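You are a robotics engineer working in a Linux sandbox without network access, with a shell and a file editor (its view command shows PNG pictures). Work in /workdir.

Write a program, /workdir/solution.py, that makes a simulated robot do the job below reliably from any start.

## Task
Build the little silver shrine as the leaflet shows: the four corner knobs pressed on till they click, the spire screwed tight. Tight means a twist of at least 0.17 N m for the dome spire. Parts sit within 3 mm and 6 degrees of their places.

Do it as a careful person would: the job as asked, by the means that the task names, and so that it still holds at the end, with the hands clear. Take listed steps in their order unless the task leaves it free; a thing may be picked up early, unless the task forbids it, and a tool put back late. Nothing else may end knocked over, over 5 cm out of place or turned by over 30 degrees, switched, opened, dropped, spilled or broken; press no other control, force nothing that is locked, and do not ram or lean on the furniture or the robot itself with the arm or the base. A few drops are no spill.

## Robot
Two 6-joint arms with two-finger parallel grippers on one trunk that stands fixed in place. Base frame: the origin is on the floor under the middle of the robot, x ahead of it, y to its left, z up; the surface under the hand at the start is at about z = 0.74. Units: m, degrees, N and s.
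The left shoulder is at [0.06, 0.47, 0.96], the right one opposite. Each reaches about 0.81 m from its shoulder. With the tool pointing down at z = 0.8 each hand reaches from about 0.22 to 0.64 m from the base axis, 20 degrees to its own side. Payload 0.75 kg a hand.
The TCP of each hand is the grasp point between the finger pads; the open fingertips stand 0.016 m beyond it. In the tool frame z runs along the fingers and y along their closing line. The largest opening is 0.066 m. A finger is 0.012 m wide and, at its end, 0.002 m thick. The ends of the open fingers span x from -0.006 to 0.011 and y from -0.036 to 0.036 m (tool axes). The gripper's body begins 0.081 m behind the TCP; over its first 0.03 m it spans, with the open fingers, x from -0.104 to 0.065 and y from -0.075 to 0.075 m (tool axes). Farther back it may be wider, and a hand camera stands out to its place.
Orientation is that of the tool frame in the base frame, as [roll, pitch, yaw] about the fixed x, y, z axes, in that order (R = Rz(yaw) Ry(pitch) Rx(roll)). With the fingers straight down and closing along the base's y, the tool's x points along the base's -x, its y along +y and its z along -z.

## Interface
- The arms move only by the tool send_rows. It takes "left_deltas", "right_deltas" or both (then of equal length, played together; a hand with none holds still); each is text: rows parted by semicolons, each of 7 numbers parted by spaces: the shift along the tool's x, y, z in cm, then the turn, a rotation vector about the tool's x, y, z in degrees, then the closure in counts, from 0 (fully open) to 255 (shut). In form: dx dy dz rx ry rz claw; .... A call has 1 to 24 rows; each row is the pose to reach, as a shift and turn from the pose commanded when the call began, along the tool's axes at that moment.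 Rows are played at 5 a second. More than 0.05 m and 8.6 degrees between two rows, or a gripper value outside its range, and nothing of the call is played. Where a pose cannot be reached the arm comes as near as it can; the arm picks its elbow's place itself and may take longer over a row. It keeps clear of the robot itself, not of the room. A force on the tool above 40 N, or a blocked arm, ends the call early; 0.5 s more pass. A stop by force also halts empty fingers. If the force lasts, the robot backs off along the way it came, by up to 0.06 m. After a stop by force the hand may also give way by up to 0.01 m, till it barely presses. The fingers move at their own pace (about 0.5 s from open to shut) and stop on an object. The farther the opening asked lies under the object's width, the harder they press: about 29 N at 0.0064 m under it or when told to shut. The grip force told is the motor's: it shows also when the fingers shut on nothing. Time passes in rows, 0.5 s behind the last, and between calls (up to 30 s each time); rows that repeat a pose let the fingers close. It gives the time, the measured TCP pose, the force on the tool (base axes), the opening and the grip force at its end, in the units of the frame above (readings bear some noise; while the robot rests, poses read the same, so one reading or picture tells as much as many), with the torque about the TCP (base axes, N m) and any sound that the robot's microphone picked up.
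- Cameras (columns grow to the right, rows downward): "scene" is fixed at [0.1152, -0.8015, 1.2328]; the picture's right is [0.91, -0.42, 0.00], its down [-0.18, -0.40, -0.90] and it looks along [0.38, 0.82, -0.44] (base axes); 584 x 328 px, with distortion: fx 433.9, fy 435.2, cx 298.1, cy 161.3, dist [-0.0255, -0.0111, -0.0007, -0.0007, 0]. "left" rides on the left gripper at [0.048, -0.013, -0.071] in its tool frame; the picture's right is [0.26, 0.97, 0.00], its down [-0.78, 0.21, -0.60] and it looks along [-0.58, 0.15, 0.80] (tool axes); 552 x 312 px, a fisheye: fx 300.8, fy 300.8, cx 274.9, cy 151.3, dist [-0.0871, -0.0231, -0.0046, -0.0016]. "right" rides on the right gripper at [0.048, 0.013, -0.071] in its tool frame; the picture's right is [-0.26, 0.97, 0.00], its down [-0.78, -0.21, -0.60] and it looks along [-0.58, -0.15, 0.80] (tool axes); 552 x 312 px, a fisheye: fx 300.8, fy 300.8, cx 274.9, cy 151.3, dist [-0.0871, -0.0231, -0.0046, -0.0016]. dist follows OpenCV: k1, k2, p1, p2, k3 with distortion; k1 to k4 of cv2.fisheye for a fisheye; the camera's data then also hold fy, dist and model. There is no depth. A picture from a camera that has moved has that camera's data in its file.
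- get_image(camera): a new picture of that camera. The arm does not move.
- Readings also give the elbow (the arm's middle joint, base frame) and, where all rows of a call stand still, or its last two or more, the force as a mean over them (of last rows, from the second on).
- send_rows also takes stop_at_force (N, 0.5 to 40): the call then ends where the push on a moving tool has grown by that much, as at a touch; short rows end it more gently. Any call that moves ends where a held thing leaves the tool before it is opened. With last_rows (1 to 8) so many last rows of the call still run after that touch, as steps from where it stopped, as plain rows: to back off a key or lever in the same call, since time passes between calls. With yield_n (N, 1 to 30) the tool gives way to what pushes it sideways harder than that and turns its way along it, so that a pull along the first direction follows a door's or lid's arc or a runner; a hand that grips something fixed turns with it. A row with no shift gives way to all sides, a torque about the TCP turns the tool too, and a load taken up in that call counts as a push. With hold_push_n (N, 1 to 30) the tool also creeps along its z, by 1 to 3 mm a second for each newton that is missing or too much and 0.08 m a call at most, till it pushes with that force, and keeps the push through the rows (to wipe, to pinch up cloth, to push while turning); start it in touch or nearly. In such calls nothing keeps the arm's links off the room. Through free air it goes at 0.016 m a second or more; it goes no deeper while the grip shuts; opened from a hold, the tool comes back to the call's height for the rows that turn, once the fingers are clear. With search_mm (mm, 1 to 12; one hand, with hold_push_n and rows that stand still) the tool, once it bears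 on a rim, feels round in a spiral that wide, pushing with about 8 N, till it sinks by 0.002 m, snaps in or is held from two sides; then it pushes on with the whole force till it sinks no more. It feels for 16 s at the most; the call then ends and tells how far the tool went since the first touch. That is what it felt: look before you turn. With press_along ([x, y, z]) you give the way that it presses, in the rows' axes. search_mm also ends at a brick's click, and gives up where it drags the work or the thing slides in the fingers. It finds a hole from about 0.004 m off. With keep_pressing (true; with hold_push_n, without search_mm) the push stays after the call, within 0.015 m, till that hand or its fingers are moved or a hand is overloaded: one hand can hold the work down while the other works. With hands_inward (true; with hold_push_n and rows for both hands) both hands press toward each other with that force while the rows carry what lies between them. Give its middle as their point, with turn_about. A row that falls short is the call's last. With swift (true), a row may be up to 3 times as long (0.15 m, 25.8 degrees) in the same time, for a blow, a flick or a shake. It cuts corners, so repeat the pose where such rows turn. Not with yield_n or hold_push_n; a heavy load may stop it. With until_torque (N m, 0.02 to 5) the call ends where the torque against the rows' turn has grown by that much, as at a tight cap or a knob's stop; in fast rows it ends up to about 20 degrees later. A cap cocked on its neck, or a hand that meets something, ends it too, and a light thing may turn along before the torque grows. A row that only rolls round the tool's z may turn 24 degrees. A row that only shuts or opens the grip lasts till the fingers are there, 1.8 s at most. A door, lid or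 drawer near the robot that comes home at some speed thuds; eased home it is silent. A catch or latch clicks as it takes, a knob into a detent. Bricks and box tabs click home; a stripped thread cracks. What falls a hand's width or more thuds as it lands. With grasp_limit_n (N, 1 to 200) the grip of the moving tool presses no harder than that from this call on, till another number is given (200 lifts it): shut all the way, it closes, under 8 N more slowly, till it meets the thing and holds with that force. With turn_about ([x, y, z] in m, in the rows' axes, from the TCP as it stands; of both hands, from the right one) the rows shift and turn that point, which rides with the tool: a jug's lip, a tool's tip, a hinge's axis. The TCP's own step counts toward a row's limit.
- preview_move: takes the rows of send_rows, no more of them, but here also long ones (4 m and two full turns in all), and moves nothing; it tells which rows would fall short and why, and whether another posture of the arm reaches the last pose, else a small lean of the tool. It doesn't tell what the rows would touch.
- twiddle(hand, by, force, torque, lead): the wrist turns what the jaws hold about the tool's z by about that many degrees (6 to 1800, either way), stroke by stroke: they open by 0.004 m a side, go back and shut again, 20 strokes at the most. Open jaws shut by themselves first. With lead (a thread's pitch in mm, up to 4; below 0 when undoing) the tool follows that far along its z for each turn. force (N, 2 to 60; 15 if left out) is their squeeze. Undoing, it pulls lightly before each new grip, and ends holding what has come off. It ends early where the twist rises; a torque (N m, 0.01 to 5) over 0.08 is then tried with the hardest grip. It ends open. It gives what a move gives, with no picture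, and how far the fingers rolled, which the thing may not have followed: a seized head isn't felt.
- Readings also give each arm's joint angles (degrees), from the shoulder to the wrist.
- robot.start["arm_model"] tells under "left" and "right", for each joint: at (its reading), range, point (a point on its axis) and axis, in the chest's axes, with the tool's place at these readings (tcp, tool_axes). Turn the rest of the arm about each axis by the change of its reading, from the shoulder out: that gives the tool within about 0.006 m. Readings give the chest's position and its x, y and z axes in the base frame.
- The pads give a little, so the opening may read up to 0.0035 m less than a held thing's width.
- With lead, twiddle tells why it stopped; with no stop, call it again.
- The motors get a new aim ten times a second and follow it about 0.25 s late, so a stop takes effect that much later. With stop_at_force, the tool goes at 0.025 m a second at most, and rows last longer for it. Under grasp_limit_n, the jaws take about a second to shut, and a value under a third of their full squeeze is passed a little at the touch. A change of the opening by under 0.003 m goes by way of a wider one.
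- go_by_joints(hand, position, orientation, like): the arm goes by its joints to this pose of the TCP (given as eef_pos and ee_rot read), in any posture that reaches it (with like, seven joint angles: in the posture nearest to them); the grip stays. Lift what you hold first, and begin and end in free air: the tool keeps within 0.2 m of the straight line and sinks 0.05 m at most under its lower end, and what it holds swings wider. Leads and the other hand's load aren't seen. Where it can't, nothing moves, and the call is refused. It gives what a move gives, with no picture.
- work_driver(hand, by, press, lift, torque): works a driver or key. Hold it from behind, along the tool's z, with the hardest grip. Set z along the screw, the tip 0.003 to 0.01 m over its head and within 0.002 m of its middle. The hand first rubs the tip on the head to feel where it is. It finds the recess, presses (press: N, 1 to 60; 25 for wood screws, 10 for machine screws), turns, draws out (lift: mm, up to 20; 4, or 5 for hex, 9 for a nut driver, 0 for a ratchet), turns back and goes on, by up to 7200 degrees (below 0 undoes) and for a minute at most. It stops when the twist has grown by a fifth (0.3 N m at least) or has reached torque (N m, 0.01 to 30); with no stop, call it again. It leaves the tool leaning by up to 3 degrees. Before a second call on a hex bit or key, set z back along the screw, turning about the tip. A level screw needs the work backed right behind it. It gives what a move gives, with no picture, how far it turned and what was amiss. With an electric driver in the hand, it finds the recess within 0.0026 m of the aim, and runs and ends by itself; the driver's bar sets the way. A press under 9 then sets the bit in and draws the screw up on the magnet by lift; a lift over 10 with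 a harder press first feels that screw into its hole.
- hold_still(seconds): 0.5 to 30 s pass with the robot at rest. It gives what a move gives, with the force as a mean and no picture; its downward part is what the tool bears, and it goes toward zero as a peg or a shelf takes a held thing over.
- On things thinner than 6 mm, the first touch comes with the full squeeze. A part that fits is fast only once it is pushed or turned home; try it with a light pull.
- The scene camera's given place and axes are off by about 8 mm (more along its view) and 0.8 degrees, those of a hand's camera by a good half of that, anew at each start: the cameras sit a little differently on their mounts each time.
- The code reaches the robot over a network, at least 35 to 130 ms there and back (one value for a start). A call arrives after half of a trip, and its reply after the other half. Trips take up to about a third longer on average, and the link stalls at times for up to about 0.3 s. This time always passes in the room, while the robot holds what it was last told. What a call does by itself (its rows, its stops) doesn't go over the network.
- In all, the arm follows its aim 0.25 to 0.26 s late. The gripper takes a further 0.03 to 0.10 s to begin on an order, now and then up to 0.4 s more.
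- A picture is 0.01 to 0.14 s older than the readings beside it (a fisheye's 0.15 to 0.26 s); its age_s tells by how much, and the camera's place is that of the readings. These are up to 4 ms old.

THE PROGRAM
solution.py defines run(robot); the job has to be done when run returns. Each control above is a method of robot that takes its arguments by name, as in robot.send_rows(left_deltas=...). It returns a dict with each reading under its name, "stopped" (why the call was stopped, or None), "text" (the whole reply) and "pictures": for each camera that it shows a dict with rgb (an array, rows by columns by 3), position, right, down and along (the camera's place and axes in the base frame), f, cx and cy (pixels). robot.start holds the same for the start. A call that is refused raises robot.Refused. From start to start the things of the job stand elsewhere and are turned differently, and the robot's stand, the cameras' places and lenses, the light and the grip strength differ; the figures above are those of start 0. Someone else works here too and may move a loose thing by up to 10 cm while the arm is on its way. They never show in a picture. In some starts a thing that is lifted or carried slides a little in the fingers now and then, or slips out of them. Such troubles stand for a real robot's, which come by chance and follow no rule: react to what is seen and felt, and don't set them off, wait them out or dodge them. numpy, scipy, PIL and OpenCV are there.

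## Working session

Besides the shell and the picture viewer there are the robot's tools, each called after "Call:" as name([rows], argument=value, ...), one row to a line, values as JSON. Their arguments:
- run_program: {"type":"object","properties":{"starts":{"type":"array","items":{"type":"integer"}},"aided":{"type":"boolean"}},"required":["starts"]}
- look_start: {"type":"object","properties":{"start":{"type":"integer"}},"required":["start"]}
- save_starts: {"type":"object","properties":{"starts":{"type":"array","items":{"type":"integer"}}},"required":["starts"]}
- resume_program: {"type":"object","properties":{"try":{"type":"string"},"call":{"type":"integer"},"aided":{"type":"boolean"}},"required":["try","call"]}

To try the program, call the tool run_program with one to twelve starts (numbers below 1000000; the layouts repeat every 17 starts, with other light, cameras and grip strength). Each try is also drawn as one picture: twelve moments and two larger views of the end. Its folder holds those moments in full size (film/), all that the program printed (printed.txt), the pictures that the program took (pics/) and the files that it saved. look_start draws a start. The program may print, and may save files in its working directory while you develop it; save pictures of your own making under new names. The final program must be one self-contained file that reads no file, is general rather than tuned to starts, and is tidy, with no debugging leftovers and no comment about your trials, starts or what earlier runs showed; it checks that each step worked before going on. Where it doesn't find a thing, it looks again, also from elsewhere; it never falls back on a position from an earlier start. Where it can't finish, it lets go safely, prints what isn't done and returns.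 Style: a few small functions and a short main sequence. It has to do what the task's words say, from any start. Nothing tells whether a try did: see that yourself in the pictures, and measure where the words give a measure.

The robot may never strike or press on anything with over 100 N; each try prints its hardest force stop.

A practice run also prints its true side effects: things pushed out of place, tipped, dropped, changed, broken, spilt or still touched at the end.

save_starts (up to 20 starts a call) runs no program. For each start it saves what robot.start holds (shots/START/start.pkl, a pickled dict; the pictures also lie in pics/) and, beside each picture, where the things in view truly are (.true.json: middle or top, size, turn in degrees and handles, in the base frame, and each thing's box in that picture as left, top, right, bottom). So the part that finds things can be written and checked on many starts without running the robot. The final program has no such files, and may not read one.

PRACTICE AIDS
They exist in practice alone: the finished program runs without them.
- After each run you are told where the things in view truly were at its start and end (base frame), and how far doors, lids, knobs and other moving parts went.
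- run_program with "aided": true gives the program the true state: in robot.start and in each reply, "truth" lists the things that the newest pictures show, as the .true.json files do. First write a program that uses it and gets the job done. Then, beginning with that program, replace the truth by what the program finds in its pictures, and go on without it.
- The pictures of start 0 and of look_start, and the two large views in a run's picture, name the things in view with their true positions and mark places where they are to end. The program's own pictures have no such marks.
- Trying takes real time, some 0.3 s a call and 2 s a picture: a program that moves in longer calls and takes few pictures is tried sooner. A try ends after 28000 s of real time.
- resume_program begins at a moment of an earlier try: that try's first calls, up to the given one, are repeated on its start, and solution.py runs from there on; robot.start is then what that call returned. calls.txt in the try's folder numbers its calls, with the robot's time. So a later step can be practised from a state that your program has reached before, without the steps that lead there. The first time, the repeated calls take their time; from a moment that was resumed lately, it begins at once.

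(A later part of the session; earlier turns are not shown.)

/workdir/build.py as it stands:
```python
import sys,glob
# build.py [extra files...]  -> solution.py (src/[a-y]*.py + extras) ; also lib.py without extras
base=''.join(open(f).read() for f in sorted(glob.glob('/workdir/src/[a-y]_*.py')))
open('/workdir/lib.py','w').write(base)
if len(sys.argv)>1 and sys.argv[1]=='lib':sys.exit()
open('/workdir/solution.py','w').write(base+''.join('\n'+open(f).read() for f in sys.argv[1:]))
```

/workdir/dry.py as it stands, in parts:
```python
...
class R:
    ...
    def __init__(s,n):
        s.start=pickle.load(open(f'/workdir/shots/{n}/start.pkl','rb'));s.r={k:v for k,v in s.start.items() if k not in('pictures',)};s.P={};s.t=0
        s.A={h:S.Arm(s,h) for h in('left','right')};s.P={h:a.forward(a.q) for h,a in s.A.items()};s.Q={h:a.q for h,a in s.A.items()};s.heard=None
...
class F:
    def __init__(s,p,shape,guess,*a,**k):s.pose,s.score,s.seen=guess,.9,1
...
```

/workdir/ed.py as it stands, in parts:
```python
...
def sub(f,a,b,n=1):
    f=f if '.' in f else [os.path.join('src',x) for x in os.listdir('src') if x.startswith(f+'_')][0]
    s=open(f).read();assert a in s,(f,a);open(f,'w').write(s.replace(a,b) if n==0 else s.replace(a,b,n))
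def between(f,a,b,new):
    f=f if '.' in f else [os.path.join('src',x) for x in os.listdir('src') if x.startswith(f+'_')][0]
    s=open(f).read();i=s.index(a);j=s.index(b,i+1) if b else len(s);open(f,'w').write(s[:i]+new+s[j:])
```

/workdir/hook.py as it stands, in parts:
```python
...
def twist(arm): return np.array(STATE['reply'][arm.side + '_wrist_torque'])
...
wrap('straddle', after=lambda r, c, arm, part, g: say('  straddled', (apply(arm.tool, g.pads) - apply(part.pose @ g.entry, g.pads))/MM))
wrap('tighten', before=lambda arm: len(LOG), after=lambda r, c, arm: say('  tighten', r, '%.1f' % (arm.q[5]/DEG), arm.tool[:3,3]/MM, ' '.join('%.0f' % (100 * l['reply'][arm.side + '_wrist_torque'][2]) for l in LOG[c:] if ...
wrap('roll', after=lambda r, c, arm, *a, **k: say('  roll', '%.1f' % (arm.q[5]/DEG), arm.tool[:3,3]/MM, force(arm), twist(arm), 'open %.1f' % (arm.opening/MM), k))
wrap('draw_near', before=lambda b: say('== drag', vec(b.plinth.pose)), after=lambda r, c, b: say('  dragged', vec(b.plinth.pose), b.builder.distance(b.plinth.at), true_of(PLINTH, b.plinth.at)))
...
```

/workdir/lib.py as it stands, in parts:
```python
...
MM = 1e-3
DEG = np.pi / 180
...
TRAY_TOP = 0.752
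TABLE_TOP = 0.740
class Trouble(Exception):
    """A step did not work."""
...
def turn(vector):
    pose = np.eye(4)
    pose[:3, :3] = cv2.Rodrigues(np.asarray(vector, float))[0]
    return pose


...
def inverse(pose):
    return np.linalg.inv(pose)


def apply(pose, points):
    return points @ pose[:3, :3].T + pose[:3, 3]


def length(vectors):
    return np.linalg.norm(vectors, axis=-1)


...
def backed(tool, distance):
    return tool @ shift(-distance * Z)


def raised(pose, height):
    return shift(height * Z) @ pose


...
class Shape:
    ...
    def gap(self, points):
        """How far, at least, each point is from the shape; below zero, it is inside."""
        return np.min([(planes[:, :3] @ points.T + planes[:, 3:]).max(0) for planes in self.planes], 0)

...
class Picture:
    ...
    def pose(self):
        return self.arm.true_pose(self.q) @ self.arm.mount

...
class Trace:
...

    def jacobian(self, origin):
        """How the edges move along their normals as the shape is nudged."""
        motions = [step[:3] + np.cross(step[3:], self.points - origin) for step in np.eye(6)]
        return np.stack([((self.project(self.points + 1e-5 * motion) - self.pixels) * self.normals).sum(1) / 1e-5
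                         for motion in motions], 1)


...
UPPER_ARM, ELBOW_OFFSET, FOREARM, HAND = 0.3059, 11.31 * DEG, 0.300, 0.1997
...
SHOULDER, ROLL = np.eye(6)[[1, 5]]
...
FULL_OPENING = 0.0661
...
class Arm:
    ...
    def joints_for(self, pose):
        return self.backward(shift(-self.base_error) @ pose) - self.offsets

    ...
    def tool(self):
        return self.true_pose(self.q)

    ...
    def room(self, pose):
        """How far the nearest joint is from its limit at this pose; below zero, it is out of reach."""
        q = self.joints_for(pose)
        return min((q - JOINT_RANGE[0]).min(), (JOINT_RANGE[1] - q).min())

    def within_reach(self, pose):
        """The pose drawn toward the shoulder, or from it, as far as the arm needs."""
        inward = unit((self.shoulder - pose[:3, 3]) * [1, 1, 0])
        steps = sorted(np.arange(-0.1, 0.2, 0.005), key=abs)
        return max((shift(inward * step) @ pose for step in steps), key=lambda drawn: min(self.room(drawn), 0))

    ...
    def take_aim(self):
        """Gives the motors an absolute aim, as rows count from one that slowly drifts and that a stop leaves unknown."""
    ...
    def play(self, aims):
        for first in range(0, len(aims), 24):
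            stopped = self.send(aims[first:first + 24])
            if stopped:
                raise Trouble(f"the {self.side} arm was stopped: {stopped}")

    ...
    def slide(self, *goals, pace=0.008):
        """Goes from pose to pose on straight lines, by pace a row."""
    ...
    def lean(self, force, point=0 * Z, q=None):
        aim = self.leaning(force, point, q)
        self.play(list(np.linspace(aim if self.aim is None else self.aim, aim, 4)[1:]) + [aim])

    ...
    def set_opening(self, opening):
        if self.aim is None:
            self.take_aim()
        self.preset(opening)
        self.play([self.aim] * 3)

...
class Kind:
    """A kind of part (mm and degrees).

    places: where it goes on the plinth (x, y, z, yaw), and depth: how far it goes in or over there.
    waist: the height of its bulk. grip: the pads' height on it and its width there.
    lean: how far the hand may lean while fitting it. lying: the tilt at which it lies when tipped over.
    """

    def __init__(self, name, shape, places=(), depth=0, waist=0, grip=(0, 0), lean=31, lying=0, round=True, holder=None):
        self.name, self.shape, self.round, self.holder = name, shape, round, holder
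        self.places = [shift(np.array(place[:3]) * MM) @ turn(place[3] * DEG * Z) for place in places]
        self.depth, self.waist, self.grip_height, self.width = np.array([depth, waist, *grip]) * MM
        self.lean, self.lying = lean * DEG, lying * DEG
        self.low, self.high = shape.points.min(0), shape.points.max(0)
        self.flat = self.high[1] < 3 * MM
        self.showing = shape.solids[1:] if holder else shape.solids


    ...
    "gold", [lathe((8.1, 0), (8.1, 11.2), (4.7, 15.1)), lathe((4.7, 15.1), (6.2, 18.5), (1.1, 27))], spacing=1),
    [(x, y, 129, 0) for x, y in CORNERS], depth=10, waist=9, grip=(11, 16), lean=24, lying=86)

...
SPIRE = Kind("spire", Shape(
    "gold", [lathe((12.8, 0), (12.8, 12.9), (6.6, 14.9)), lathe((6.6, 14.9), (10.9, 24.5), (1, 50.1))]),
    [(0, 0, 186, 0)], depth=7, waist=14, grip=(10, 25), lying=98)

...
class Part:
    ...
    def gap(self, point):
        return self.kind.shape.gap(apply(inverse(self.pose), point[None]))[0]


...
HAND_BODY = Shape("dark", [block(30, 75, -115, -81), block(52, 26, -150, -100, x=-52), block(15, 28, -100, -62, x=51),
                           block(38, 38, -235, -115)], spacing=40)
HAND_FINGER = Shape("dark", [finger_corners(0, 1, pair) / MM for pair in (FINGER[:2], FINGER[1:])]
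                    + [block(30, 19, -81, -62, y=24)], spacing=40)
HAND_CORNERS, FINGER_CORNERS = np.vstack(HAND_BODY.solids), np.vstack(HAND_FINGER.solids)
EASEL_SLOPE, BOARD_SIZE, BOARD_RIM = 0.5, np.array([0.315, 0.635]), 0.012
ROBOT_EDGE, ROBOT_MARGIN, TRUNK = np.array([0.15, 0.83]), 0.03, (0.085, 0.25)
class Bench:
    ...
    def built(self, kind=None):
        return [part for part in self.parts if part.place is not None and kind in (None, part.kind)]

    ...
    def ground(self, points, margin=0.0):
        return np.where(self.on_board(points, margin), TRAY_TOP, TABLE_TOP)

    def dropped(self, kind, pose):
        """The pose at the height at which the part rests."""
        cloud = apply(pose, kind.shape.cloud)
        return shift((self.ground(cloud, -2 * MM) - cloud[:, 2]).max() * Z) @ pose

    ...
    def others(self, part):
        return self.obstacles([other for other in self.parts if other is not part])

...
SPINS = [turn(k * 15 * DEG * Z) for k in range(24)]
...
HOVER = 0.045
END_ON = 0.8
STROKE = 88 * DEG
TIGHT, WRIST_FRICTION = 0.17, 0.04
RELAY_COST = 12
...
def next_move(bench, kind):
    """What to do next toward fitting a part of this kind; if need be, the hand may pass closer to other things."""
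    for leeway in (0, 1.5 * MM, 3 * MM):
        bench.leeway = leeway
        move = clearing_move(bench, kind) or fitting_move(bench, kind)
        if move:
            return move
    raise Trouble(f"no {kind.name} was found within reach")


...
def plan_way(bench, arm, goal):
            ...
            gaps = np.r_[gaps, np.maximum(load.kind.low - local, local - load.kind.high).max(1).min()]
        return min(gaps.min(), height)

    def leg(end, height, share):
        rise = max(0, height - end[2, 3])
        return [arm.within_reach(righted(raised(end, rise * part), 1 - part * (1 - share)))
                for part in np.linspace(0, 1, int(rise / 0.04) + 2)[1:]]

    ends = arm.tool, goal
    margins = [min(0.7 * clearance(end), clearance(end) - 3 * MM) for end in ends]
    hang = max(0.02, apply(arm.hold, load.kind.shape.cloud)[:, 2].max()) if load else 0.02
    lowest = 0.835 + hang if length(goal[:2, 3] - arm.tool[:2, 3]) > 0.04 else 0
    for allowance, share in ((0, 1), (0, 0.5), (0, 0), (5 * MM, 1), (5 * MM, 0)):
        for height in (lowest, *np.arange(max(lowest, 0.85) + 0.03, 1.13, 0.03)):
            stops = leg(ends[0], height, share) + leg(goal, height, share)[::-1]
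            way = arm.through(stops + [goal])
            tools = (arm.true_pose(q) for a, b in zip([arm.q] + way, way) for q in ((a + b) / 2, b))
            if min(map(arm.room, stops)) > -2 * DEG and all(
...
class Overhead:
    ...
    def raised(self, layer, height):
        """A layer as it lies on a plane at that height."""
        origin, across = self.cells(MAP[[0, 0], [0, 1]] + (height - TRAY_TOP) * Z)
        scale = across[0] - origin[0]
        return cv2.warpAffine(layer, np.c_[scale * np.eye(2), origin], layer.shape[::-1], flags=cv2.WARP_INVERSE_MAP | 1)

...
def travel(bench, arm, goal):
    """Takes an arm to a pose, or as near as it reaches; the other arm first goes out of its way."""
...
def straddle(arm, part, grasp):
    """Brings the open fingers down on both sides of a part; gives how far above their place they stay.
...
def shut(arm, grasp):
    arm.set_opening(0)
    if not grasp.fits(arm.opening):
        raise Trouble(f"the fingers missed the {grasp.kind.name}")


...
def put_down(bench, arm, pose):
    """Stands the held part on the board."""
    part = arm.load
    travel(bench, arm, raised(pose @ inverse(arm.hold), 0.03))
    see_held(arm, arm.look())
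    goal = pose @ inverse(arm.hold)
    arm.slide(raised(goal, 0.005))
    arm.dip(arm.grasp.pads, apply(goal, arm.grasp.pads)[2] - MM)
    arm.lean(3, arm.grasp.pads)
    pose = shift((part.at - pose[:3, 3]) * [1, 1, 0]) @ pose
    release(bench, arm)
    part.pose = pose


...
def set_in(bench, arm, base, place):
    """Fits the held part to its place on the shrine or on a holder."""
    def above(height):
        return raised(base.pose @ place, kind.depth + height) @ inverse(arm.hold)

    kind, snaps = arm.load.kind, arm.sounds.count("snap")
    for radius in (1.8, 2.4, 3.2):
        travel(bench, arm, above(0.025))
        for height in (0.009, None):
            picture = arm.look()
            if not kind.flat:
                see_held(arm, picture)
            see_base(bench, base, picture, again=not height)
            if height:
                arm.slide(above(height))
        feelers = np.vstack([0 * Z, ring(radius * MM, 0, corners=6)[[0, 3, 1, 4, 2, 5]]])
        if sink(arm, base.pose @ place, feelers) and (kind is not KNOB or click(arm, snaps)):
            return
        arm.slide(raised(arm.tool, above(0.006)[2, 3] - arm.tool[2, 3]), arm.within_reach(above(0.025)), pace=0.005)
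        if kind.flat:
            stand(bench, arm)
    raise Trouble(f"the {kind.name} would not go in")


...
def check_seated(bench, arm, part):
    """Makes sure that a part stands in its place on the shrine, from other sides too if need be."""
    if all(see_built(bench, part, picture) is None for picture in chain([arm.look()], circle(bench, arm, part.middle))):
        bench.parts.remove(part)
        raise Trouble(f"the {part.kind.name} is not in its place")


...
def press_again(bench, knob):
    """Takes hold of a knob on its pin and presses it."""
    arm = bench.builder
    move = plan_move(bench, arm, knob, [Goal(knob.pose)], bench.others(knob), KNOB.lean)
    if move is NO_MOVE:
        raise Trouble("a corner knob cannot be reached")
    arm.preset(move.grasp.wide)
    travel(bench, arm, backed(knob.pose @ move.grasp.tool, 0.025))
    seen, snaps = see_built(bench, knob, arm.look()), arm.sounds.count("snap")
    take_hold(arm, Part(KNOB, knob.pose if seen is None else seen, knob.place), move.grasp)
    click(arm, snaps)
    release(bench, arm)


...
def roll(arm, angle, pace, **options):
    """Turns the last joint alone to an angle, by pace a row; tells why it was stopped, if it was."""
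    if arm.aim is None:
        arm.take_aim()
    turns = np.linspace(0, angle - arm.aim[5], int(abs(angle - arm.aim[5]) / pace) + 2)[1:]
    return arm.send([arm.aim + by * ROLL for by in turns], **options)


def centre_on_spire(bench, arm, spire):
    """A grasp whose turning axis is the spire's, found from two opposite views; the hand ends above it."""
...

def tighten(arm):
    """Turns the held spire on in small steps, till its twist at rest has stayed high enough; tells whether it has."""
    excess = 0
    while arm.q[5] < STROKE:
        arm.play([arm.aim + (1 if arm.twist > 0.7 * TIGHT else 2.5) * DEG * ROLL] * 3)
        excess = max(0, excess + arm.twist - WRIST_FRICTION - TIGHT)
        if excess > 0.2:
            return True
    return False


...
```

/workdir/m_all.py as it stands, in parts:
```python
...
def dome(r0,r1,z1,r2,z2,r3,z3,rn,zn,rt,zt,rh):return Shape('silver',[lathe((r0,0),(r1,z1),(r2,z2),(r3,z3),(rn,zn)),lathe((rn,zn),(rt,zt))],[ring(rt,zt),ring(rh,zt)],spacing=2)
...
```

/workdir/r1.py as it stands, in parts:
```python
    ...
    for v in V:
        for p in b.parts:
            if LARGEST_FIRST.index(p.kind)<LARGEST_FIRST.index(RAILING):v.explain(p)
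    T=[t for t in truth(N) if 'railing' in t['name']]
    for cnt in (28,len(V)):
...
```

```bash
cd /workdir && cat ed.py && grep -n "gaps(\|\.lying" src/*.py hook.py dry.py | cut -c1-170 && cat src/a_geometry.py src/b_shapes.py
```

```text
import os;os.chdir('/workdir')
def sub(f,a,b,n=1):
    f=f if '.' in f else [os.path.join('src',x) for x in os.listdir('src') if x.startswith(f+'_')][0]
    s=open(f).read();assert a in s,(f,a);open(f,'w').write(s.replace(a,b) if n==0 else s.replace(a,b,n))
def between(f,a,b,new):
    f=f if '.' in f else [os.path.join('src',x) for x in os.listdir('src') if x.startswith(f+'_')][0]
    s=open(f).read();i=s.index(a);j=s.index(b,i+1) if b else len(s);open(f,'w').write(s[:i]+new+s[j:])
src/e_parts.py:18:        self.lean, self.lying = lean * DEG, lying * DEG
src/g_bench.py:90:    def gaps(self, tool, opening, points, level=0.0):
src/h_planning.py:46:                     - 4 * MM * np.sin(lean) ** 2 * bool(kind.lying) * Z)
src/h_planning.py:60:    gaps, height = bench.gaps(tool, opening, points, level)
src/h_planning.py:91:            if not (part.lying and abs(part.pose[:3, 2] @ tool[:3, :3] @ arm.sight) > END_ON):
src/h_planning.py:120:    if not part.lying:
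src/h_planning.py:156:    if part.lying:
src/h_planning.py:157:        poses += [bench.dropped(kind, pose @ spin @ turn(kind.lying * Y)) for pose in poses[::4] for spin in SPINS[::3]]
src/h_planning.py:225:        gaps, height = bench.gaps(tool, arm.opening, points)
src/i_recognition.py:85:    if kind.lying:
src/i_recognition.py:86:        tilts += [turn(yaw * Z) @ turn(kind.lying * Y) for yaw in np.arange(0, 360, 20) * DEG]
src/j_survey.py:44:            if arm.room(pose) > 0 and pose[2, 3] > 0.92 and bench.gaps(pose, FULL_OPENING, points)[0].min() > 0.01:
src/k_handling.py:104:    arm.dip(grasp.pads, place[2] - 2 * MM * part.lying)
src/k_handling.py:122:    if straddle(arm, part, grasp) > (7 if part.lying else 5) * MM:
src/k_handling.py:153:    height = bench.gaps(resting @ move.grasp.entry, move.grasp.wide, bench.others(part))[1]
src/k_handling.py:202:    roomy = bench.gaps(arm.tool, grasp.wide, bench.others(part))[0].min() > 2 * MM
"""Builds the little silver shrine with two arms, guided by the hand cameras."""
from collections import namedtuple
from contextlib import suppress
from itertools import chain
from math import acos, atan2, cos, hypot, sin

import cv2
import numpy as np
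from scipy.optimize import least_squares
from scipy.spatial import ConvexHull, cKDTree
from scipy.spatial.transform import Rotation

MM = 1e-3
DEG = np.pi / 180
X, Y, Z = np.eye(3)
TRAY_TOP = 0.752
TABLE_TOP = 0.740


class Trouble(Exception):
    """A step did not work."""


# ---------------------------------------------------------------- geometry
# A pose is a 4 x 4 matrix. Lengths are in m, except in the parts' drawings (mm).

def turn(vector):
    pose = np.eye(4)
    pose[:3, :3] = cv2.Rodrigues(np.asarray(vector, float))[0]
    return pose


def shift(vector):
    pose = np.eye(4)
    pose[:3, 3] = vector
    return pose


def turn_of(pose):
    return Rotation.from_matrix(pose[:3, :3]).as_rotvec()


def inverse(pose):
    return np.linalg.inv(pose)


def apply(pose, points):
    return points @ pose[:3, :3].T + pose[:3, 3]


def length(vectors):
    return np.linalg.norm(vectors, axis=-1)


def unit(vectors):
    return vectors / (length(vectors)[..., None] + 1e-12)


def nudge(pose, step):
    """The pose shifted by step[:3] and turned about its origin by step[3:]."""
    moved = turn(step[3:]) @ pose
    moved[:3, 3] = pose[:3, 3] + step[:3]
    return moved


def step_to(start, goal):
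    """The step that nudges start onto goal."""
    return np.r_[goal[:3, 3] - start[:3, 3], turn_of(goal @ inverse(start))]


def pointing_down(yaw, lean=0.0, toward=0.0):
    """A tool orientation whose fingertips lean out in the compass direction toward."""
    axis = np.array([np.sin(toward), -np.cos(toward), 0])
    return turn(lean * axis) @ turn(yaw * Z) @ turn(np.pi * Y)


def backed(tool, distance):
    return tool @ shift(-distance * Z)


def raised(pose, height):
    return shift(height * Z) @ pose


def righted(pose, share=0.0):
    """The pose turned about its origin till only that share of its z axis's tilt is left."""
    axis = np.cross(pose[:3, 2], np.sign(pose[2, 2]) * Z)
    return nudge(pose, np.r_[0, 0, 0, (1 - share) * np.arcsin(min(1, length(axis))) * unit(axis)])


def slack(*spreads, about=None, pose=None):
    """How far a pose may be off: three shifts (mm) and three turns (degrees), the turns about a point if one is given."""
    lever = np.eye(6)
    if about is not None:
        lever[:3, 3:] = np.cross(np.eye(3), pose[:3, 3] - about).T
    return lever @ np.diag((np.array(spreads) * np.repeat([MM, DEG], 3)) ** 2) @ lever.T

# ------------------------------------------------------------------ shapes

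def ring(radius, z, x=0, y=0, corners=24):
    angles = np.arange(corners) * 2 * np.pi / corners
    return np.c_[x + radius * np.cos(angles), y + radius * np.sin(angles), np.full(corners, z)]


def rectangle(half_x, half_y, z, x=0, y=0):
    return np.array([[-1, -1, 0], [1, -1, 0], [1, 1, 0], [-1, 1, 0]]) * [half_x, half_y, 0] + [x, y, z]


def block(half_x, half_y, low, high, x=0, y=0):
    return np.vstack([rectangle(half_x, half_y, z, x, y) for z in (low, high)])


def lathe(*profile, x=0, y=0):
    return np.vstack([ring(radius, z, x, y) for radius, z in profile])


def plate(half_thickness, *profile):
    return np.array([[side * half, face * half_thickness, z]
                     for half, z in profile for side in (-1, 1) for face in (-1, 1)])


def hull_edges(points):
    """The edges of a convex solid, each with the normals of its two faces."""
    hull = ConvexHull(points)
    normals = hull.equations[:, :3]
    for face, corners in enumerate(hull.simplices):
        for corner, other in enumerate(hull.neighbors[face]):
            if other > face and normals[face] @ normals[other] < 0.99999:
                yield *points[np.delete(corners, corner)], normals[face], normals[other]


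class Shape:
    """Convex solids, and marks on their top faces, sampled along their edges."""

    def __init__(self, colour, solids, marks=(), spacing=1.5, creases=False):
        self.colour, self.spacing, self.creases = colour, spacing, creases
        self.solids = [np.asarray(points, float) * MM for points in solids]
        self.planes = [np.unique(ConvexHull(points).equations.round(6), axis=0) for points in self.solids]
        edges = [(*edge, False) for points in self.solids for edge in hull_edges(points)]
        edges += [(a * MM, b * MM, Z, Z, True) for loop in marks for a, b in zip(loop, np.roll(loop, 1, 0))]
        samples = []
        for a, b, first, second, mark in edges:
            span = length(b - a) / (spacing * MM)
            count = max(1, round(span))
            for share in (np.arange(count) + 0.5) / count:
                sharp = mark or (creases and first @ second < 0.85)
                samples.append((a + share * (b - a), unit(b - a), first, second, sharp, span / count))
        self.points, self.along, self.first, self.second, self.sharp, self.weight = map(np.array, zip(*samples))
        self.cloud = self.points[np.unique((self.points / (3 * MM)).round(), axis=0, return_index=True)[1]]

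    def gap(self, points):
        """How far, at least, each point is from the shape; below zero, it is inside."""
        return np.min([(planes[:, :3] @ points.T + planes[:, 3:]).max(0) for planes in self.planes], 0)

    def crossing(self, eye, points):
        """Which sight lines meet the shape before their point, and which behind it."""
        before, behind = np.zeros((2, len(points)), bool)
        for planes in self.planes:
            height = points @ planes[:, :3].T + planes[:, 3] + 0.1 * MM
            slope = (eye - points) @ planes[:, :3].T + 1e-15
            reach = -height / slope
            enter = np.where(slope < 0, reach, -np.inf).max(1)
            leave = np.where(slope > 0, reach, 1).min(1)
            before |= np.maximum(enter, 0) < leave
            behind |= enter < np.minimum(leave, 0)
        return before, behind

    def edges_seen(self, eye):
        """The samples that show as edges from the eye, and which of them are outline."""
        sight = eye - self.points
        first, second = (sight * self.first).sum(1) > 0, (sight * self.second).sum(1) > 0
        index = np.flatnonzero((first != second) | (self.sharp & first))
        before, behind = self.crossing(eye, self.points[index])
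        outline = (first != second)[index] & ~behind
        keep = ~before & (outline | self.sharp[index] | self.creases)
        return index[keep], outline[keep]


def hidden(screens, eye, points):
    """Which points the screens, each a shape and its pose, hide from the eye."""
    return np.any([np.zeros(len(points), bool)] + [shape.crossing(apply(inverse(pose), eye), apply(inverse(pose), points))[0]
                                                   for shape, pose in screens], 0)
```

```bash
cd /workdir && cat > e1.py <<'E'
from ed import *
# two lying tilts
sub('e','lying: the tilt at which it lies when tipped over.','lying: the tilts at which it may lie when tipped over.')
sub('e','''    def __init__(self, name, shape, places=(), depth=0, waist=0, grip=(0, 0), lean=31, lying=0, round=True, holder=None):''',
'''    def __init__(self, name, shape, places=(), depth=0, waist=0, grip=(0, 0), lean=31, lying=(), round=True, holder=None):''')
sub('e','self.lean, self.lying = lean * DEG, lying * DEG','self.lean, self.lying = lean * DEG, [tilt * DEG for tilt in lying]')
sub('e','lying=86)','lying=(86, 104))');sub('e','lying=98)','lying=(98.5,))')
sub('h','''        poses += [bench.dropped(kind, pose @ spin @ turn(kind.lying * Y)) for pose in poses[::4] for spin in SPINS[::3]]''',
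'''        tipped = turn(min(kind.lying, key=lambda tilt: abs(cos(tilt) - part.pose[2, 2])) * Y)
        poses += [bench.dropped(kind, pose @ spin @ tipped) for pose in poses[::4] for spin in SPINS[::3]]''')
sub('i','''turn(kind.lying * Y) for yaw in np.arange(0, 360, 20) * DEG]''','''turn(tilt * Y) for tilt in kind.lying for yaw in np.arange(0, 360, 20) * DEG]''')
# forearm, sway, guard
sub('d','''    def jacobian(self''','''    def forearm(self, pose):
        """Points along the forearm, from the wrist on, when the tool is at this pose."""
        swing, upper, bend = self.joints_for(pose)[:3]
        along = np.array([cos(swing) * sin(upper + bend), sin(swing) * sin(upper + bend), cos(upper + bend)])
        return apply(pose, -HAND * Z) - np.outer(np.arange(0, 0.2, 0.03), along)

    def jacobian(self''')
sub('g','''EASEL_SLOPE, BOARD''','''FOREARM_RADIUS, SWAY = 0.04, 2 * DEG
EASEL_SLOPE, BOARD''')
between('g','    def gaps(self',None,'''    def gaps(self, arm, tool, opening, points, level=0.0):
        """How far the arm keeps from the points, the easel and the robot, and how far above the ground it stays."""
        finger, forearm = FINGER_CORNERS + opening / 2 * Y, arm.forearm(tool)
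        corners = apply(tool, np.vstack([finger, finger * [1, -1, 1], HAND_CORNERS]))
        local = apply(inverse(tool), points[points[:, 2] > corners[:, 2].min() - 0.025])
        folded = np.c_[local[:, 0], abs(local[:, 1]) - opening / 2, local[:, 2]]
        body, fingers = local[local[:, 2] < -0.035], folded[(abs(local[:, 0]) < 0.055) & (folded[:, 1] < 0.07)]
        high = points[points[:, 2] > forearm[:, 2].min() - FOREARM_RADIUS - 0.025]
        x, y, z = corners.T
        easel = np.max([np.polyval(self.easel, y) + EASEL_SLOPE * (z - TRAY_TOP) - x,
                        self.easel_ends[0] - y, y - self.easel_ends[1]], 0) - 0.005
        robot = np.minimum(length(np.maximum(corners[:, [0, 2]] - ROBOT_EDGE, 0)) - ROBOT_MARGIN,
                           np.maximum(x - TRUNK[0], abs(y) - TRUNK[1]))
        floor = np.maximum(self.ground(corners, 3 * MM), level)
        aside = (y < self.board[0, 1] - 0.02) | (y > self.board[1, 1] + 0.02)
        unknown = aside & (x > 0.44) & (length(corners[:, :2] - tool[:2, 3]) > 0.07)
        sway = SWAY * np.maximum(0, length(corners - tool[:3, 3]) - 0.03)
        return (np.r_[HAND_BODY.gap(body) - SWAY * np.maximum(0, length(body) - 0.06), HAND_FINGER.gap(fingers),
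                      cdist(high, forearm).min(1) - FOREARM_RADIUS, easel, robot],
                (z - sway - np.where(unknown, TABLE_TOP + 0.09, floor)).min())

    def check_room(self, arm, tool):
        """Gives the pose back, unless the arm would run into something there."""
        if self.gaps(arm, tool, arm.opening, self.others(arm.load))[0].min() < -7 * MM:
            raise Trouble(f"there is no room for the {arm.side} arm")
        return tool
''')
sub('a','from scipy.spatial.transform','from scipy.spatial.distance import cdist\nfrom scipy.spatial.transform')
sub('h','''    gaps, height = bench.gaps(tool, opening, points, level)
    if min(gaps.min() - 2 * MM, height - 0.5 * MM) < -bench.leeway:
        return np.inf
''','''    gaps, height = bench.gaps(arm, tool, opening, points, level)
    if min(gaps.min() - 2 * MM, height - 0.5 * MM) < -bench.leeway:
        return np.inf
    if tool[2, 2] > -cos(20 * DEG):
        gaps = min(gaps, bench.gaps(arm, backed(tool, HOVER), opening, points)[0], key=np.min)
        if gaps.min() - 2 * MM < -bench.leeway:
            return np.inf
''')
sub('h','bench.gaps(tool, arm.opening, points)','bench.gaps(arm, tool, arm.opening, points)')
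sub('h','    ends = arm.tool, goal\n','    ends = arm.tool, bench.check_room(arm, goal)\n')
sub('j','''            if arm.room(pose) > 0 and pose[2, 3] > 0.92 and bench.gaps(pose, FULL_OPENING, points)[0].min() > 0.01:''',
'''            if arm.room(pose) > 0 and pose[2, 3] > 0.92 and bench.gaps(arm, pose, FULL_OPENING, points)[0].min() > 0.01:''')
sub('k','bench.gaps(resting @','bench.gaps(arm, resting @');sub('k','bench.gaps(arm.tool,','bench.gaps(arm, arm.tool,')
sub('k','''    goal = pose @ inverse(arm.hold)
    arm.slide(raised(goal, 0.005))''','''    goal = bench.check_room(arm, pose @ inverse(arm.hold))
    arm.slide(raised(goal, 0.005))''')
sub('k','''            if height:
                arm.slide(above(height))''','''            bench.check_room(arm, above(-kind.depth))
            if height:
                arm.slide(above(height))''')
sub('k','''    travel(bench, arm, backed(knob.pose @ move.grasp.tool, 0.025))
    seen,''','''    travel(bench, arm, backed(knob.pose @ move.grasp.tool, HOVER))
    check_seated(bench, arm, knob)
    travel(bench, arm, backed(knob.pose @ move.grasp.tool, 0.025))
    seen,''')
# flats
between('k','def tighten(arm)',None,'''def turn_to_flats(arm, grasp):
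    """Rolls the open fingers to where they face two of the spire's ten flats, which is where it feels narrowest."""
    angles, widths = -STROKE + np.arange(4) * FLAT / 4, []
    for angle in angles:
        roll(arm, angle, 10 * DEG)
        shut(arm, grasp)
        widths.append(arm.opening)
        arm.set_opening(grasp.ajar)
    widest = np.angle(np.fft.fft(widths)[1]) / (-2 * np.pi)
    roll(arm, -STROKE + (widest + 0.5) % 1 * FLAT, 10 * DEG)


def tighten(arm):
    """Turns the held spire on in small steps, till its twist at rest has stayed high enough; tells whether it has.

    Fingers that have slid down no longer hold the roof down, and may rub on the dome.
    """
    excess, lowest = 0, arm.tool[2, 3] - 3 * MM
    while arm.q[5] < STROKE and arm.tool[2, 3] > lowest:
        arm.play([arm.aim + (1 if arm.twist > 0.7 * TIGHT else 2.5) * DEG * ROLL] * 3)
        excess = max(0, excess + arm.twist - WRIST_FRICTION - TIGHT)
        if excess > 0.2:
            return True
    return False


def screw_tight(bench):
    """Runs the spire down in strokes of the last joint till it stops, then tightens it.

    Off the spire's axis the hand would sway the shrine; too low, it would rub on the dome and feel a false twist.
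    """
    def centre():
        for _ in range(3):
            arm.take_aim()
            miss = apply(arm.tool, grasp.pads) - apply(spire.pose, grasp.point)
            if length(miss[:2]) < 1.2 * MM and -3 * MM < miss[2] < 1.5 * MM:
                return
            straddle(arm, spire, grasp)

    arm, spire = bench.builder, bench.built(SPIRE)[0]
    grasp, seated = centre_on_spire(bench, arm, spire), False
    for _ in range(16):
        centre()
        if seated:
            turn_to_flats(arm, grasp)
        centred = arm.q
        shut(arm, grasp)
        arm.lean(9 if seated else 2, q=centred)
        if seated:
            bench.tight = tighten(arm)
        else:
            seated = bool(roll(arm, STROKE, 8 * DEG, until_torque=0.08))
        arm.lean(0, q=np.where(SHOULDER + ROLL, arm.q, centred))
        arm.set_opening(grasp.wide)
        if bench.tight:
            break
        roll(arm, -STROKE, 20 * DEG)
    arm.set_opening(FULL_OPENING)
    arm.slide(backed(arm.tool, 0.02), arm.within_reach(backed(arm.tool, 0.06)))
    if not bench.tight:
        raise Trouble("the spire would not get tight")
''')
sub('h','STROKE = 88 * DEG\n','STROKE, FLAT = 88 * DEG, 36 * DEG\n')
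E
python3 e1.py && cat dry.py | head -60; cat dry_all.sh
```

```text
# kinematic dry run of the planner with true places: no physics, no vision
import sys,pickle,numpy as np,os,time
N=int(sys.argv[1]);os.makedirs('/tmp/d%d'%N,exist_ok=True);os.chdir('/tmp/d%d'%N)
sys.path.insert(0,'/workdir');import solution as S
from dev import truth
class R:
    class Refused(Exception):pass
    def __init__(s,n):
        s.start=pickle.load(open(f'/workdir/shots/{n}/start.pkl','rb'));s.r={k:v for k,v in s.start.items() if k not in('pictures',)};s.P={};s.t=0
        s.A={h:S.Arm(s,h) for h in('left','right')};s.P={h:a.forward(a.q) for h,a in s.A.items()};s.Q={h:a.q for h,a in s.A.items()};s.heard=None
    def settle(s,h):
        a=s.A[h];aim=a.backward(s.P[h]);sag,fr=a.bands(s.Q[h]);s.Q[h]=np.clip(s.Q[h],aim+sag-fr,aim+sag+fr)
    def out(s):
        for h in s.P:
            P=s.A[h].forward(s.Q[h]);s.r[h+'_eef_pos']=P[:3,3].tolist();s.r[h+'_ee_rot']=S.Rotation.from_matrix(P[:3,:3]).as_euler('xyz',degrees=True).tolist()
        s.t+=.7;h,s.heard=s.heard,None;return dict(s.r,text='',stopped=None,time_s=s.t,heard=h)
    def go_by_joints(s,hand,position,orientation,like=None):
        P=S.shift(position);P[:3,:3]=S.Rotation.from_euler('xyz',orientation,degrees=True).as_matrix();s.P[hand]=P;s.settle(hand);return s.out()
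    def send_rows(s,**kw):
        for h in s.P:
            if h+'_deltas' in kw:
                rows=np.array([r.split() for r in kw[h+'_deltas'].split(';')],float);assert len(rows)<=24;P0=prev=s.P[h];s.t+=.2*len(rows)
                for r in rows:
                    P=P0@S.shift(r[:3]/100)@S.turn(r[3:6]*S.DEG);e=S.step_to(prev,P);assert S.length(e[:3])<.05 and S.length(e[3:])<(24 if S.length(e[:3])<1e-5 else 8.6)*S.DEG,e;prev=P
                    if s.A[h].room(P)<-.08:print('LIMIT',S.STATE['n'],h,s.A[h].backward(P)/S.DEG)
                    s.P[h]=P;s.settle(h)
                s.r[h+'_gripper_width']=.0661*(1-r[6]/255) if r[6]<255 else W[0]-.001
        o=s.out()
        if 'until_torque' in kw:o['stopped']='twist'
        return o
    def get_image(s,camera):return dict(pictures={},text='')
W=[0]
class F:
    def __init__(s,p,shape,guess,*a,**k):s.pose,s.score,s.seen=guess,.9,1
S.Fit=F;S.Arm.look=lambda a:None;S.see_loose=lambda *a:None;_p=S.straddle
def pk(a,part,g):W[0]=part.kind.width;return _p(a,part,g)
S.straddle=pk
def clk(a,c):a.sounds+=' snap';return True
S.click=clk;_l=S.Arm.lean;S.Arm.lean=lambda a,f,*r,**k:_l(a,0,*r,**k)
def stock(b):
    if b.parts:raise SystemExit('second stock')
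    for t in truth(N):
        k=S.KINDS[t['name'].split()[-1]]
        P=S.shift(t['centre'])@S.turn(t['yaw']*S.DEG*S.Z)@S.turn(t['tilt']*S.DEG*S.Y)@S.shift(-t['size'][2]/2*S.Z)
        if k is S.PLINTH:P=P@S.shift([0,.009,0])
        b.parts.append(S.Part(k,P,np.eye(4) if k is S.PLINTH else None))
    c=np.mean([p.at[:2] for p in b.loose(S.PILLAR)],0)+[.055,.17];b.board=np.array([c-[.16,.32],c+[.16,.32]]);b.easel=np.array([0,max(c[0]+.185,max(p.at[0] for p in b.parts)+.03)])
    b.holders=[S.Part(p.kind.holder,p.pose) for p in b.parts if p.kind.holder]
    b.surveys=0
    for a in b.arms:S.survey(b,a);list(S.circle(b,a,b.plinth.at+.02*S.Z))
S.take_stock=stock;S.CUM=getattr(S,"CUM",{});S.sight_plinth=lambda p,g:(g[0],[])
r=R(N);S.run(r)
export OMP_NUM_THREADS=1
seq 0 16 | xargs -P2 -I{} sh -c 'python3 dry.py {} > /tmp/dry{}.out 2>&1'
for n in $(seq 0 16); do echo "--- $n $(tr '\n' ' ' < /tmp/dry$n.out | cut -c1-400)"; grep -E "down|holder|!!" /tmp/d$n/dev.txt | grep -E "==|!!" | cut -c1-150; done
```

```bash
cd /workdir && export OMP_NUM_THREADS=1 && sed -i "s/wrap('roll', after/wrap('turn_to_flats', before=lambda arm, g: len(LOG), after=lambda r, c, arm, g: say('  flats', '%.1f' % (arm.q[5]\/DEG), [l['reply'][arm.side + '_gripper_width'] for l in LOG[c:] if 'reply' in l][1::3]))\nwrap('roll', after/" hook.py && sed -i "s/'%.1f' % (arm.q\[5\]\/DEG), arm.tool\[:3,3\]\/MM, ' '.join/'%.1f o %.1f' % (arm.q[5]\/DEG, arm.opening\/MM), arm.tool[:3,3]\/MM, ' '.join/" hook.py && python3 build.py hook.py && timeout 570 bash dry_all.sh
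```

```text
(no output)
```

```bash
cd /workdir; ps aux | grep dry.py | head -3; for n in $(seq 0 16); do echo "--- $n $(tr '\n' ' ' < /tmp/dry$n.out | cut -c1-300)"; grep -E "down|holder|!!" /tmp/d$n/dev.txt | grep -E "==|!!" | cut -c1-150; done
```

```text
agent    13590  0.0  0.0   4320  2648 ?        S    06:53   0:00 grep dry.py
--- 0 Trouble: the spire would not get tight cpu 44 calls 1802 t 2523.7999999998856 second stock 
[292] == roof left down from [577.  77. 752.] to [350.  -5. 752.] cost 7.0 skew 0 lean 31/31 t=492 cpu 7
[1800] !! in screw_tight Trouble('the spire would not get tight')
--- 1 Trouble: the spire would not get tight cpu 72 calls 1873 t 2643.499999999857 second stock 
[289] == roof left down from [521.  39. 752.] to [300.  25. 752.] cost 4.4 skew 0 lean 24/24 t=477 cpu 9
[502] == spire left down from [352. 171. 753.] to [313. -52. 766.] cost 1496.6 skew 0 lean 62/36 t=820 cpu 9
[526] == spire right down from [312. -51. 766.] to [ 313. -492.  766.] cost 1130.8 skew 0 lean 76/23 t=862 cpu 9
[552] == spire right down from [ 308. -490.  766.] to [313.   8. 752.] cost 22.4 skew 0 lean 48/50 t=915 cpu 10
[1871] !! in screw_tight Trouble('the spire would not get tight')
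--- 2 Trouble: the spire would not get tight cpu 66 calls 1847 t 2613.6999999998634 second stock 
[438] == dome left down from [320. 182. 750.] to [349.  -6. 752.] cost 6.0 skew 0 lean 8/18 t=726 cpu 10
[500] == spire left down from [459. 206. 754.] to [373. -12. 766.] cost 1131.0 skew 0 lean 62/40 t=825 cpu 10
[524] == spire right down from [372. -10. 766.] to [ 373. -442.  752.] cost 23.8 skew 0 lean 48/50 t=871 cpu 10
[1845] !! in screw_tight Trouble('the spire would not get tight')
--- 3 Trouble: the spire would not get tight cpu 77 calls 1847 t 2606.899999999865 second stock 
[170] == spire right down from [486. -31. 752.] to [ 373. -442.  752.] cost 7.9 skew 0 lean 16/16 t=295 cpu 9
[312] == roof left down from [566.  75. 752.] to [350.  -5. 752.] cost 5.7 skew 0 lean 24/24 t=522 cpu 5
[488] == dome left down from [294.  83. 751.] to [349.  -6. 752.] cost 5.9 skew 0 lean 8/21 t=820 cpu 17
[1845] !! in screw_tight Trouble('the spire would not get tight')
--- 4 Trouble: no corner knob was found within reach cpu 104 calls 412 t 677.9999999999997 second stock 
[410] !! in next_move Trouble('no corner knob was found within reach')
--- 5 Trouble: no corner knob was found within reach cpu 87 calls 440 t 735.2000000000006 second stock 
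[293] == roof left down from [341. 195. 750.] to [410.  -5. 752.] cost 1.9 skew 0 lean 8/4 t=491 cpu 10
[438] !! in next_move Trouble('no corner knob was found within reach')
--- 6 Trouble: the spire would not get tight cpu 51 calls 1830 t 2587.999999999869 second stock 
[314] == roof left down from [575.  85. 752.] to [400. -35. 752.] cost 8.0 skew 0 lean 31/31 t=531 cpu 5
[1828] !! in screw_tight Trouble('the spire would not get tight')
--- 7 Trouble: no corner knob was found within reach cpu 75 calls 432 t 715.4000000000007 second stock 
[287] == roof left down from [392. 149. 750.] to [400. -25. 752.] cost 3.1 skew 0 lean 16/20 t=475 cpu 10
[430] !! in next_move Trouble('no corner knob was found within reach')
--- 8 Trouble: the spire would not get tight cpu 46 calls 1807 t 2540.299999999882 second stock 
[484] == spire left down from [572.  63. 752.] to [313.  -2. 752.] cost 10.2 skew 0 lean 24/24 t=802 cpu 7
[1805] !! in screw_tight Trouble('the spire would not get tight')
--- 9 Trouble: the spire would not get tight cpu 55 calls 1803 t 2528.8999999998855 second stock 
[174] == roof left down from [475.  85. 752.] to [370.  55. 752.] cost 2.8 skew 0 lean 8/8 t=312 cpu 10
[1801] !! in screw_tight Trouble('the spire would not get tight')
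--- 10 Trouble: the spire would not get tight cpu 45 calls 1772 t 2458.599999999902 second stock 
[1770] !! in screw_tight Trouble('the spire would not get tight')
--- 11 Trouble: the spire would not get tight cpu 67 calls 1847 t 2588.8999999998696 second stock 
[172] == spire right down from [ 260. -126.  752.] to [313.  -2. 752.] cost 2.2 skew 0 lean 0/0 t=301 cpu 7
[314] == roof left down from [532.  79. 752.] to [400.  -5. 752.] cost 3.4 skew 0 lean 16/16 t=521 cpu 7
[488] == dome left down from [279. 200. 740.] to [309.  44. 752.] cost 4.7 skew 0 lean 0/0 t=804 cpu 15
[1845] !! in screw_tight Trouble('the spire would not get tight')
--- 12 Trouble: the spire would not get tight cpu 61 calls 1826 t 2571.7999999998747 second stock 
[291] == roof left down from [449.  82. 752.] to [350.  25. 752.] cost 0.5 skew 0 lean 0/0 t=486 cpu 9
[465] == dome left down from [439. 208. 740.] to [349.   4. 752.] cost 5.9 skew 0 lean 8/8 t=774 cpu 12
[1824] !! in screw_tight Trouble('the spire would not get tight')
--- 13 LIMIT 2 left [-58.49  49.71  24.71   0.08 104.22 -58.37] LIMIT 2 left [-58.49  48.66  26.41   0.08 103.41 -58.37] LIMIT 2 left [-58.49  47.61  28.11   0.08 102.6  -58.37] Trouble: the spire would not get tight cpu 60 calls 1822 t 2545.3999999998814 second stock 
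[289] == roof left down from [475.  85. 752.] to [300.   5. 752.] cost 0.5 skew 0 lean 8/8 t=483 cpu 10
[462] == dome left down from [352. 194. 747.] to [319.  -6. 752.] cost 6.1 skew 0 lean 0/16 t=756 cpu 12
[1820] !! in screw_tight Trouble('the spire would not get tight')
--- 14 Trouble: no corner knob was found within reach cpu 62 calls 434 t 708.4000000000005 second stock 
[286] == roof left down from [525.  35. 752.] to [350. -15. 752.] cost 4.3 skew 0 lean 24/24 t=467 cpu 10
[432] !! in next_move Trouble('no corner knob was found within reach')
--- 15 Trouble: the spire would not get tight cpu 56 calls 1819 t 2555.8999999998787 second stock 
[496] == spire left down from [418. 141. 740.] to [373. -12. 752.] cost 4.0 skew 0 lean 8/8 t=818 cpu 7
[1817] !! in screw_tight Trouble('the spire would not get tight')
--- 16 
[290] == roof left down from [541.  27. 752.] to [500. -55. 752.] cost 13.1 skew 0 lean 37/37 t=486 cpu 10
```

```bash
cd /workdir && export OMP_NUM_THREADS=1 && python3 - <<'E'
from ed import *
sub('dry.py',"    b.holders=[","    for p in b.parts:\n        if p.lying:p.pose=b.dropped(p.kind,p.pose)\n    b.holders=[")
sub('dry.py',"S.click=clk;","S.tighten=lambda a:True;S.click=clk;")
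E
python3 build.py lib; cat p1.py; python3 build.py hook.py; for n in 4 5 7 14; do echo $n; done | timeout 500 xargs -P2 -I{} sh -c 'python3 dry.py {} > /tmp/dry{}.out 2>&1'; for n in 4 5 7 14; do echo "--- $n $(tr '\n' ' ' < /tmp/dry$n.out | cut -c1-300)"; grep -E "down|holder|!!" /tmp/d$n/dev.txt | grep -E "==|!!" | cut -c1-150; done
```

```text
# replan at logged checkpoints with lying parts
from dev import *
import sys
def restore(bench, st):
    bench.parts = [Part(KINDS[n.split()[-1]], np.array(p), None if pl is None else np.array(pl)) for n, p, pl in st['parts']]
    bench.holders = [Part([PANEL.holder, RAILING.holder, RING_HOLDER][k], np.array(p)) for k, p in st['holders']]
    bench.board, bench.easel, bench.surveys = np.array(st['board']), np.array(st['easel']), st['surveys']; bench.easel_ends = np.array(st['ends'])
    for a, (sh, off, be, mo, claw, aim, sounds) in zip(bench.arms, st['arms']): a.shoulder, a.offsets, a.base_error, a.mount = np.array(sh), np.array(off), np.array(be), np.array(mo)
for name in sys.argv[1:]:
    R=Run(name);done=set()
    for l in R.L:
        if l.get('name')=='checkpoint' and l['label'] in('corner knob','spire'):
            b=Bench(R);restore(b,l['state']);k=KINDS[l['label'].split()[-1]]
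            if k in done or not b.loose(k) or not all(p.lying for p in b.loose(k)):continue
            done.add(k)
            for it in range(5):
                t=time.time()
                try:m=next_move(b,k)
                except Trouble as e:print(name,l['n'],e);break
                T=m.part.pose@m.grasp.tool
                print(name,l['n'],k.name,m.arm.side,(m.part.at/MM).round(),'->',(m.goal.pose[:3,3]/MM).round(),'cost %.1f lean %.0f/%.0f depth %.1f leeway %.1f cpu %.0f'%(m.cost,np.arccos(-m.grasp.tool[2,2])/DEG,np.arccos(min(1,-T[2,2]))/DEG,m.grasp.pads[2]/MM,b.leeway/MM,time.time()-t),flush=True)
                if m.goal.pose[2,2]>.5:break
                m.part.pose=m.goal.pose
--- 4 The shrine is built. cpu 116 calls 618 t 1013.800000000007 
[410] == corner knob right down from [ 377. -539.  748.] to [308.   3. 760.] cost 1117.2 skew 0 lean 76/18 t=674 cpu 36
[434] == corner knob right down from [307.   1. 760.] to [358. -17. 752.] cost 21.3 skew 0 lean 43/43 t=721 cpu 16
[525] == spire left down from [313. 140. 740.] to [313.   8. 752.] cost 2.5 skew 0 lean 0/0 t=865 cpu 11
--- 5 Trouble: no corner knob was found within reach cpu 72 calls 440 t 735.2000000000006 second stock 
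[293] == roof left down from [341. 195. 750.] to [410.  -5. 752.] cost 1.9 skew 0 lean 8/4 t=491 cpu 11
[438] !! in next_move Trouble('no corner knob was found within reach')
--- 7 Trouble: no corner knob was found within reach cpu 69 calls 432 t 715.4000000000007 second stock 
[287] == roof left down from [392. 149. 750.] to [400. -25. 752.] cost 3.1 skew 0 lean 16/20 t=475 cpu 9
[430] !! in next_move Trouble('no corner knob was found within reach')
--- 14 Trouble: no corner knob was found within reach cpu 58 calls 434 t 708.4000000000005 second stock 
[286] == roof left down from [525.  35. 752.] to [350. -15. 752.] cost 4.3 skew 0 lean 24/24 t=467 cpu 9
[432] !! in next_move Trouble('no corner knob was found within reach')
```

```bash
cd /workdir && export OMP_NUM_THREADS=1 && (timeout 550 python3 p1.py 022_start56 022_start58 021_start41 021_start39 022_start72 > /tmp/p1a.out 2>&1 & timeout 550 python3 p1.py 022_start65 021_start48 020_start31 022_start53 022_start69 > /tmp/p1b.out 2>&1; wait); cat /tmp/p1a.out /tmp/p1b.out
```

```text
022_start56 570 corner knob right [ 580. -353.  748.] -> [ 311. -445.  760.] cost 1131.3 lean 90/16 depth 13.5 leeway 0.0 cpu 11
022_start56 570 corner knob right [ 311. -445.  760.] -> [ 391. -445.  752.] cost 23.4 lean 37/49 depth 13.5 leeway 0.0 cpu 14
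022_start58 568 corner knob right [ 298. -412.  748.] -> [ 329. -496.  760.] cost 1124.5 lean 76/18 depth 13.5 leeway 0.0 cpu 13
022_start58 568 corner knob right [ 329. -496.  760.] -> [369. -26. 752.] cost 23.5 lean 37/49 depth 13.5 leeway 0.0 cpu 18
021_start41 566 corner knob right [ 298. -414.  748.] -> [ 330. -497.  760.] cost 1123.4 lean 76/18 depth 13.5 leeway 0.0 cpu 13
021_start41 566 corner knob right [ 330. -497.  760.] -> [370. -67. 752.] cost 23.1 lean 48/38 depth 13.5 leeway 0.0 cpu 18
021_start39 554 corner knob right [ 580. -357.  747.] -> [ 314. -446.  760.] cost 1129.7 lean 76/17 depth 13.5 leeway 3.0 cpu 40
021_start39 554 corner knob right [ 314. -446.  760.] -> [384. -26. 752.] cost 23.4 lean 37/49 depth 13.5 leeway 0.0 cpu 16
022_start72 558 corner knob right [ 373. -524.  748.] -> [ 315. -494.  760.] cost 1119.8 lean 76/10 depth 13.5 leeway 0.0 cpu 14
022_start72 558 corner knob right [ 315. -494.  760.] -> [355. -24. 752.] cost 23.0 lean 37/49 depth 13.5 leeway 0.0 cpu 19
022_start65 588 corner knob right [ 645. -333.  748.] -> [ 330. -496.  760.] cost 1126.0 lean 76/18 depth 13.5 leeway 1.5 cpu 26
022_start65 588 corner knob right [ 330. -496.  760.] -> [370. -16. 752.] cost 23.6 lean 37/49 depth 13.5 leeway 0.0 cpu 19
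022_start65 848 spire left [469. 176. 754.] -> [336. -80. 766.] cost 1477.2 lean 54/46 depth 13.5 leeway 0.0 cpu 15
022_start65 848 spire right [336. -80. 766.] -> [ 336. -490.  766.] cost 1134.9 lean 76/23 depth 10.0 leeway 0.0 cpu 14
022_start65 848 spire right [ 336. -490.  766.] -> [376. -10. 752.] cost 23.6 lean 48/50 depth 13.5 leeway 0.0 cpu 14
021_start48 616 corner knob right [ 656. -344.  748.] -> [372. -16. 760.] cost 1094.0 lean 62/24 depth 13.5 leeway 0.0 cpu 16
021_start48 616 corner knob right [372. -16. 760.] -> [372. -16. 752.] cost 20.3 lean 37/49 depth 13.5 leeway 0.0 cpu 16
021_start48 801 spire left [471. 174. 754.] -> [336. -81. 766.] cost 1474.6 lean 54/46 depth 13.5 leeway 0.0 cpu 14
021_start48 801 spire right [336. -81. 766.] -> [ 336. -491.  766.] cost 1135.0 lean 76/23 depth 10.0 leeway 0.0 cpu 14
021_start48 801 spire right [ 336. -491.  766.] -> [376. -11. 752.] cost 23.6 lean 48/50 depth 13.5 leeway 0.0 cpu 18
020_start31 568 corner knob right [ 645. -334.  748.] -> [330. -84. 760.] cost 1124.9 lean 76/18 depth 13.5 leeway 0.0 cpu 14
020_start31 568 corner knob right [330. -84. 760.] -> [370. -14. 752.] cost 23.4 lean 43/43 depth 13.5 leeway 0.0 cpu 16
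020_start31 750 spire left [469. 176. 754.] -> [335. -80. 766.] cost 1475.4 lean 54/46 depth 13.5 leeway 0.0 cpu 13
020_start31 750 spire right [335. -80. 766.] -> [ 335. -490.  766.] cost 1135.1 lean 76/23 depth 10.0 leeway 0.0 cpu 12
020_start31 750 spire right [ 335. -490.  766.] -> [375. -10. 752.] cost 23.6 lean 48/50 depth 13.5 leeway 0.0 cpu 12
022_start53 657 spire left [443. 198. 754.] -> [375. -12. 766.] cost 1139.1 lean 90/17 depth 13.5 leeway 0.0 cpu 10
022_start53 657 spire right [375. -12. 766.] -> [375. -12. 752.] cost 23.4 lean 48/50 depth 13.5 leeway 0.0 cpu 12
022_start69 663 spire left [336. 145. 754.] -> [360. -68. 752.] cost 24.7 lean 48/50 depth 13.5 leeway 0.0 cpu 12
```

```bash
cd /workdir && python3 - <<'E'
from ed import *
sub('h','for leeway in (0, 1.5 * MM, 3 * MM):','for leeway in (0, 1.5 * MM, 3 * MM, 5 * MM):')
E
python3 build.py hook.py && cp -r src src_run023
```

```text
(no output)
```

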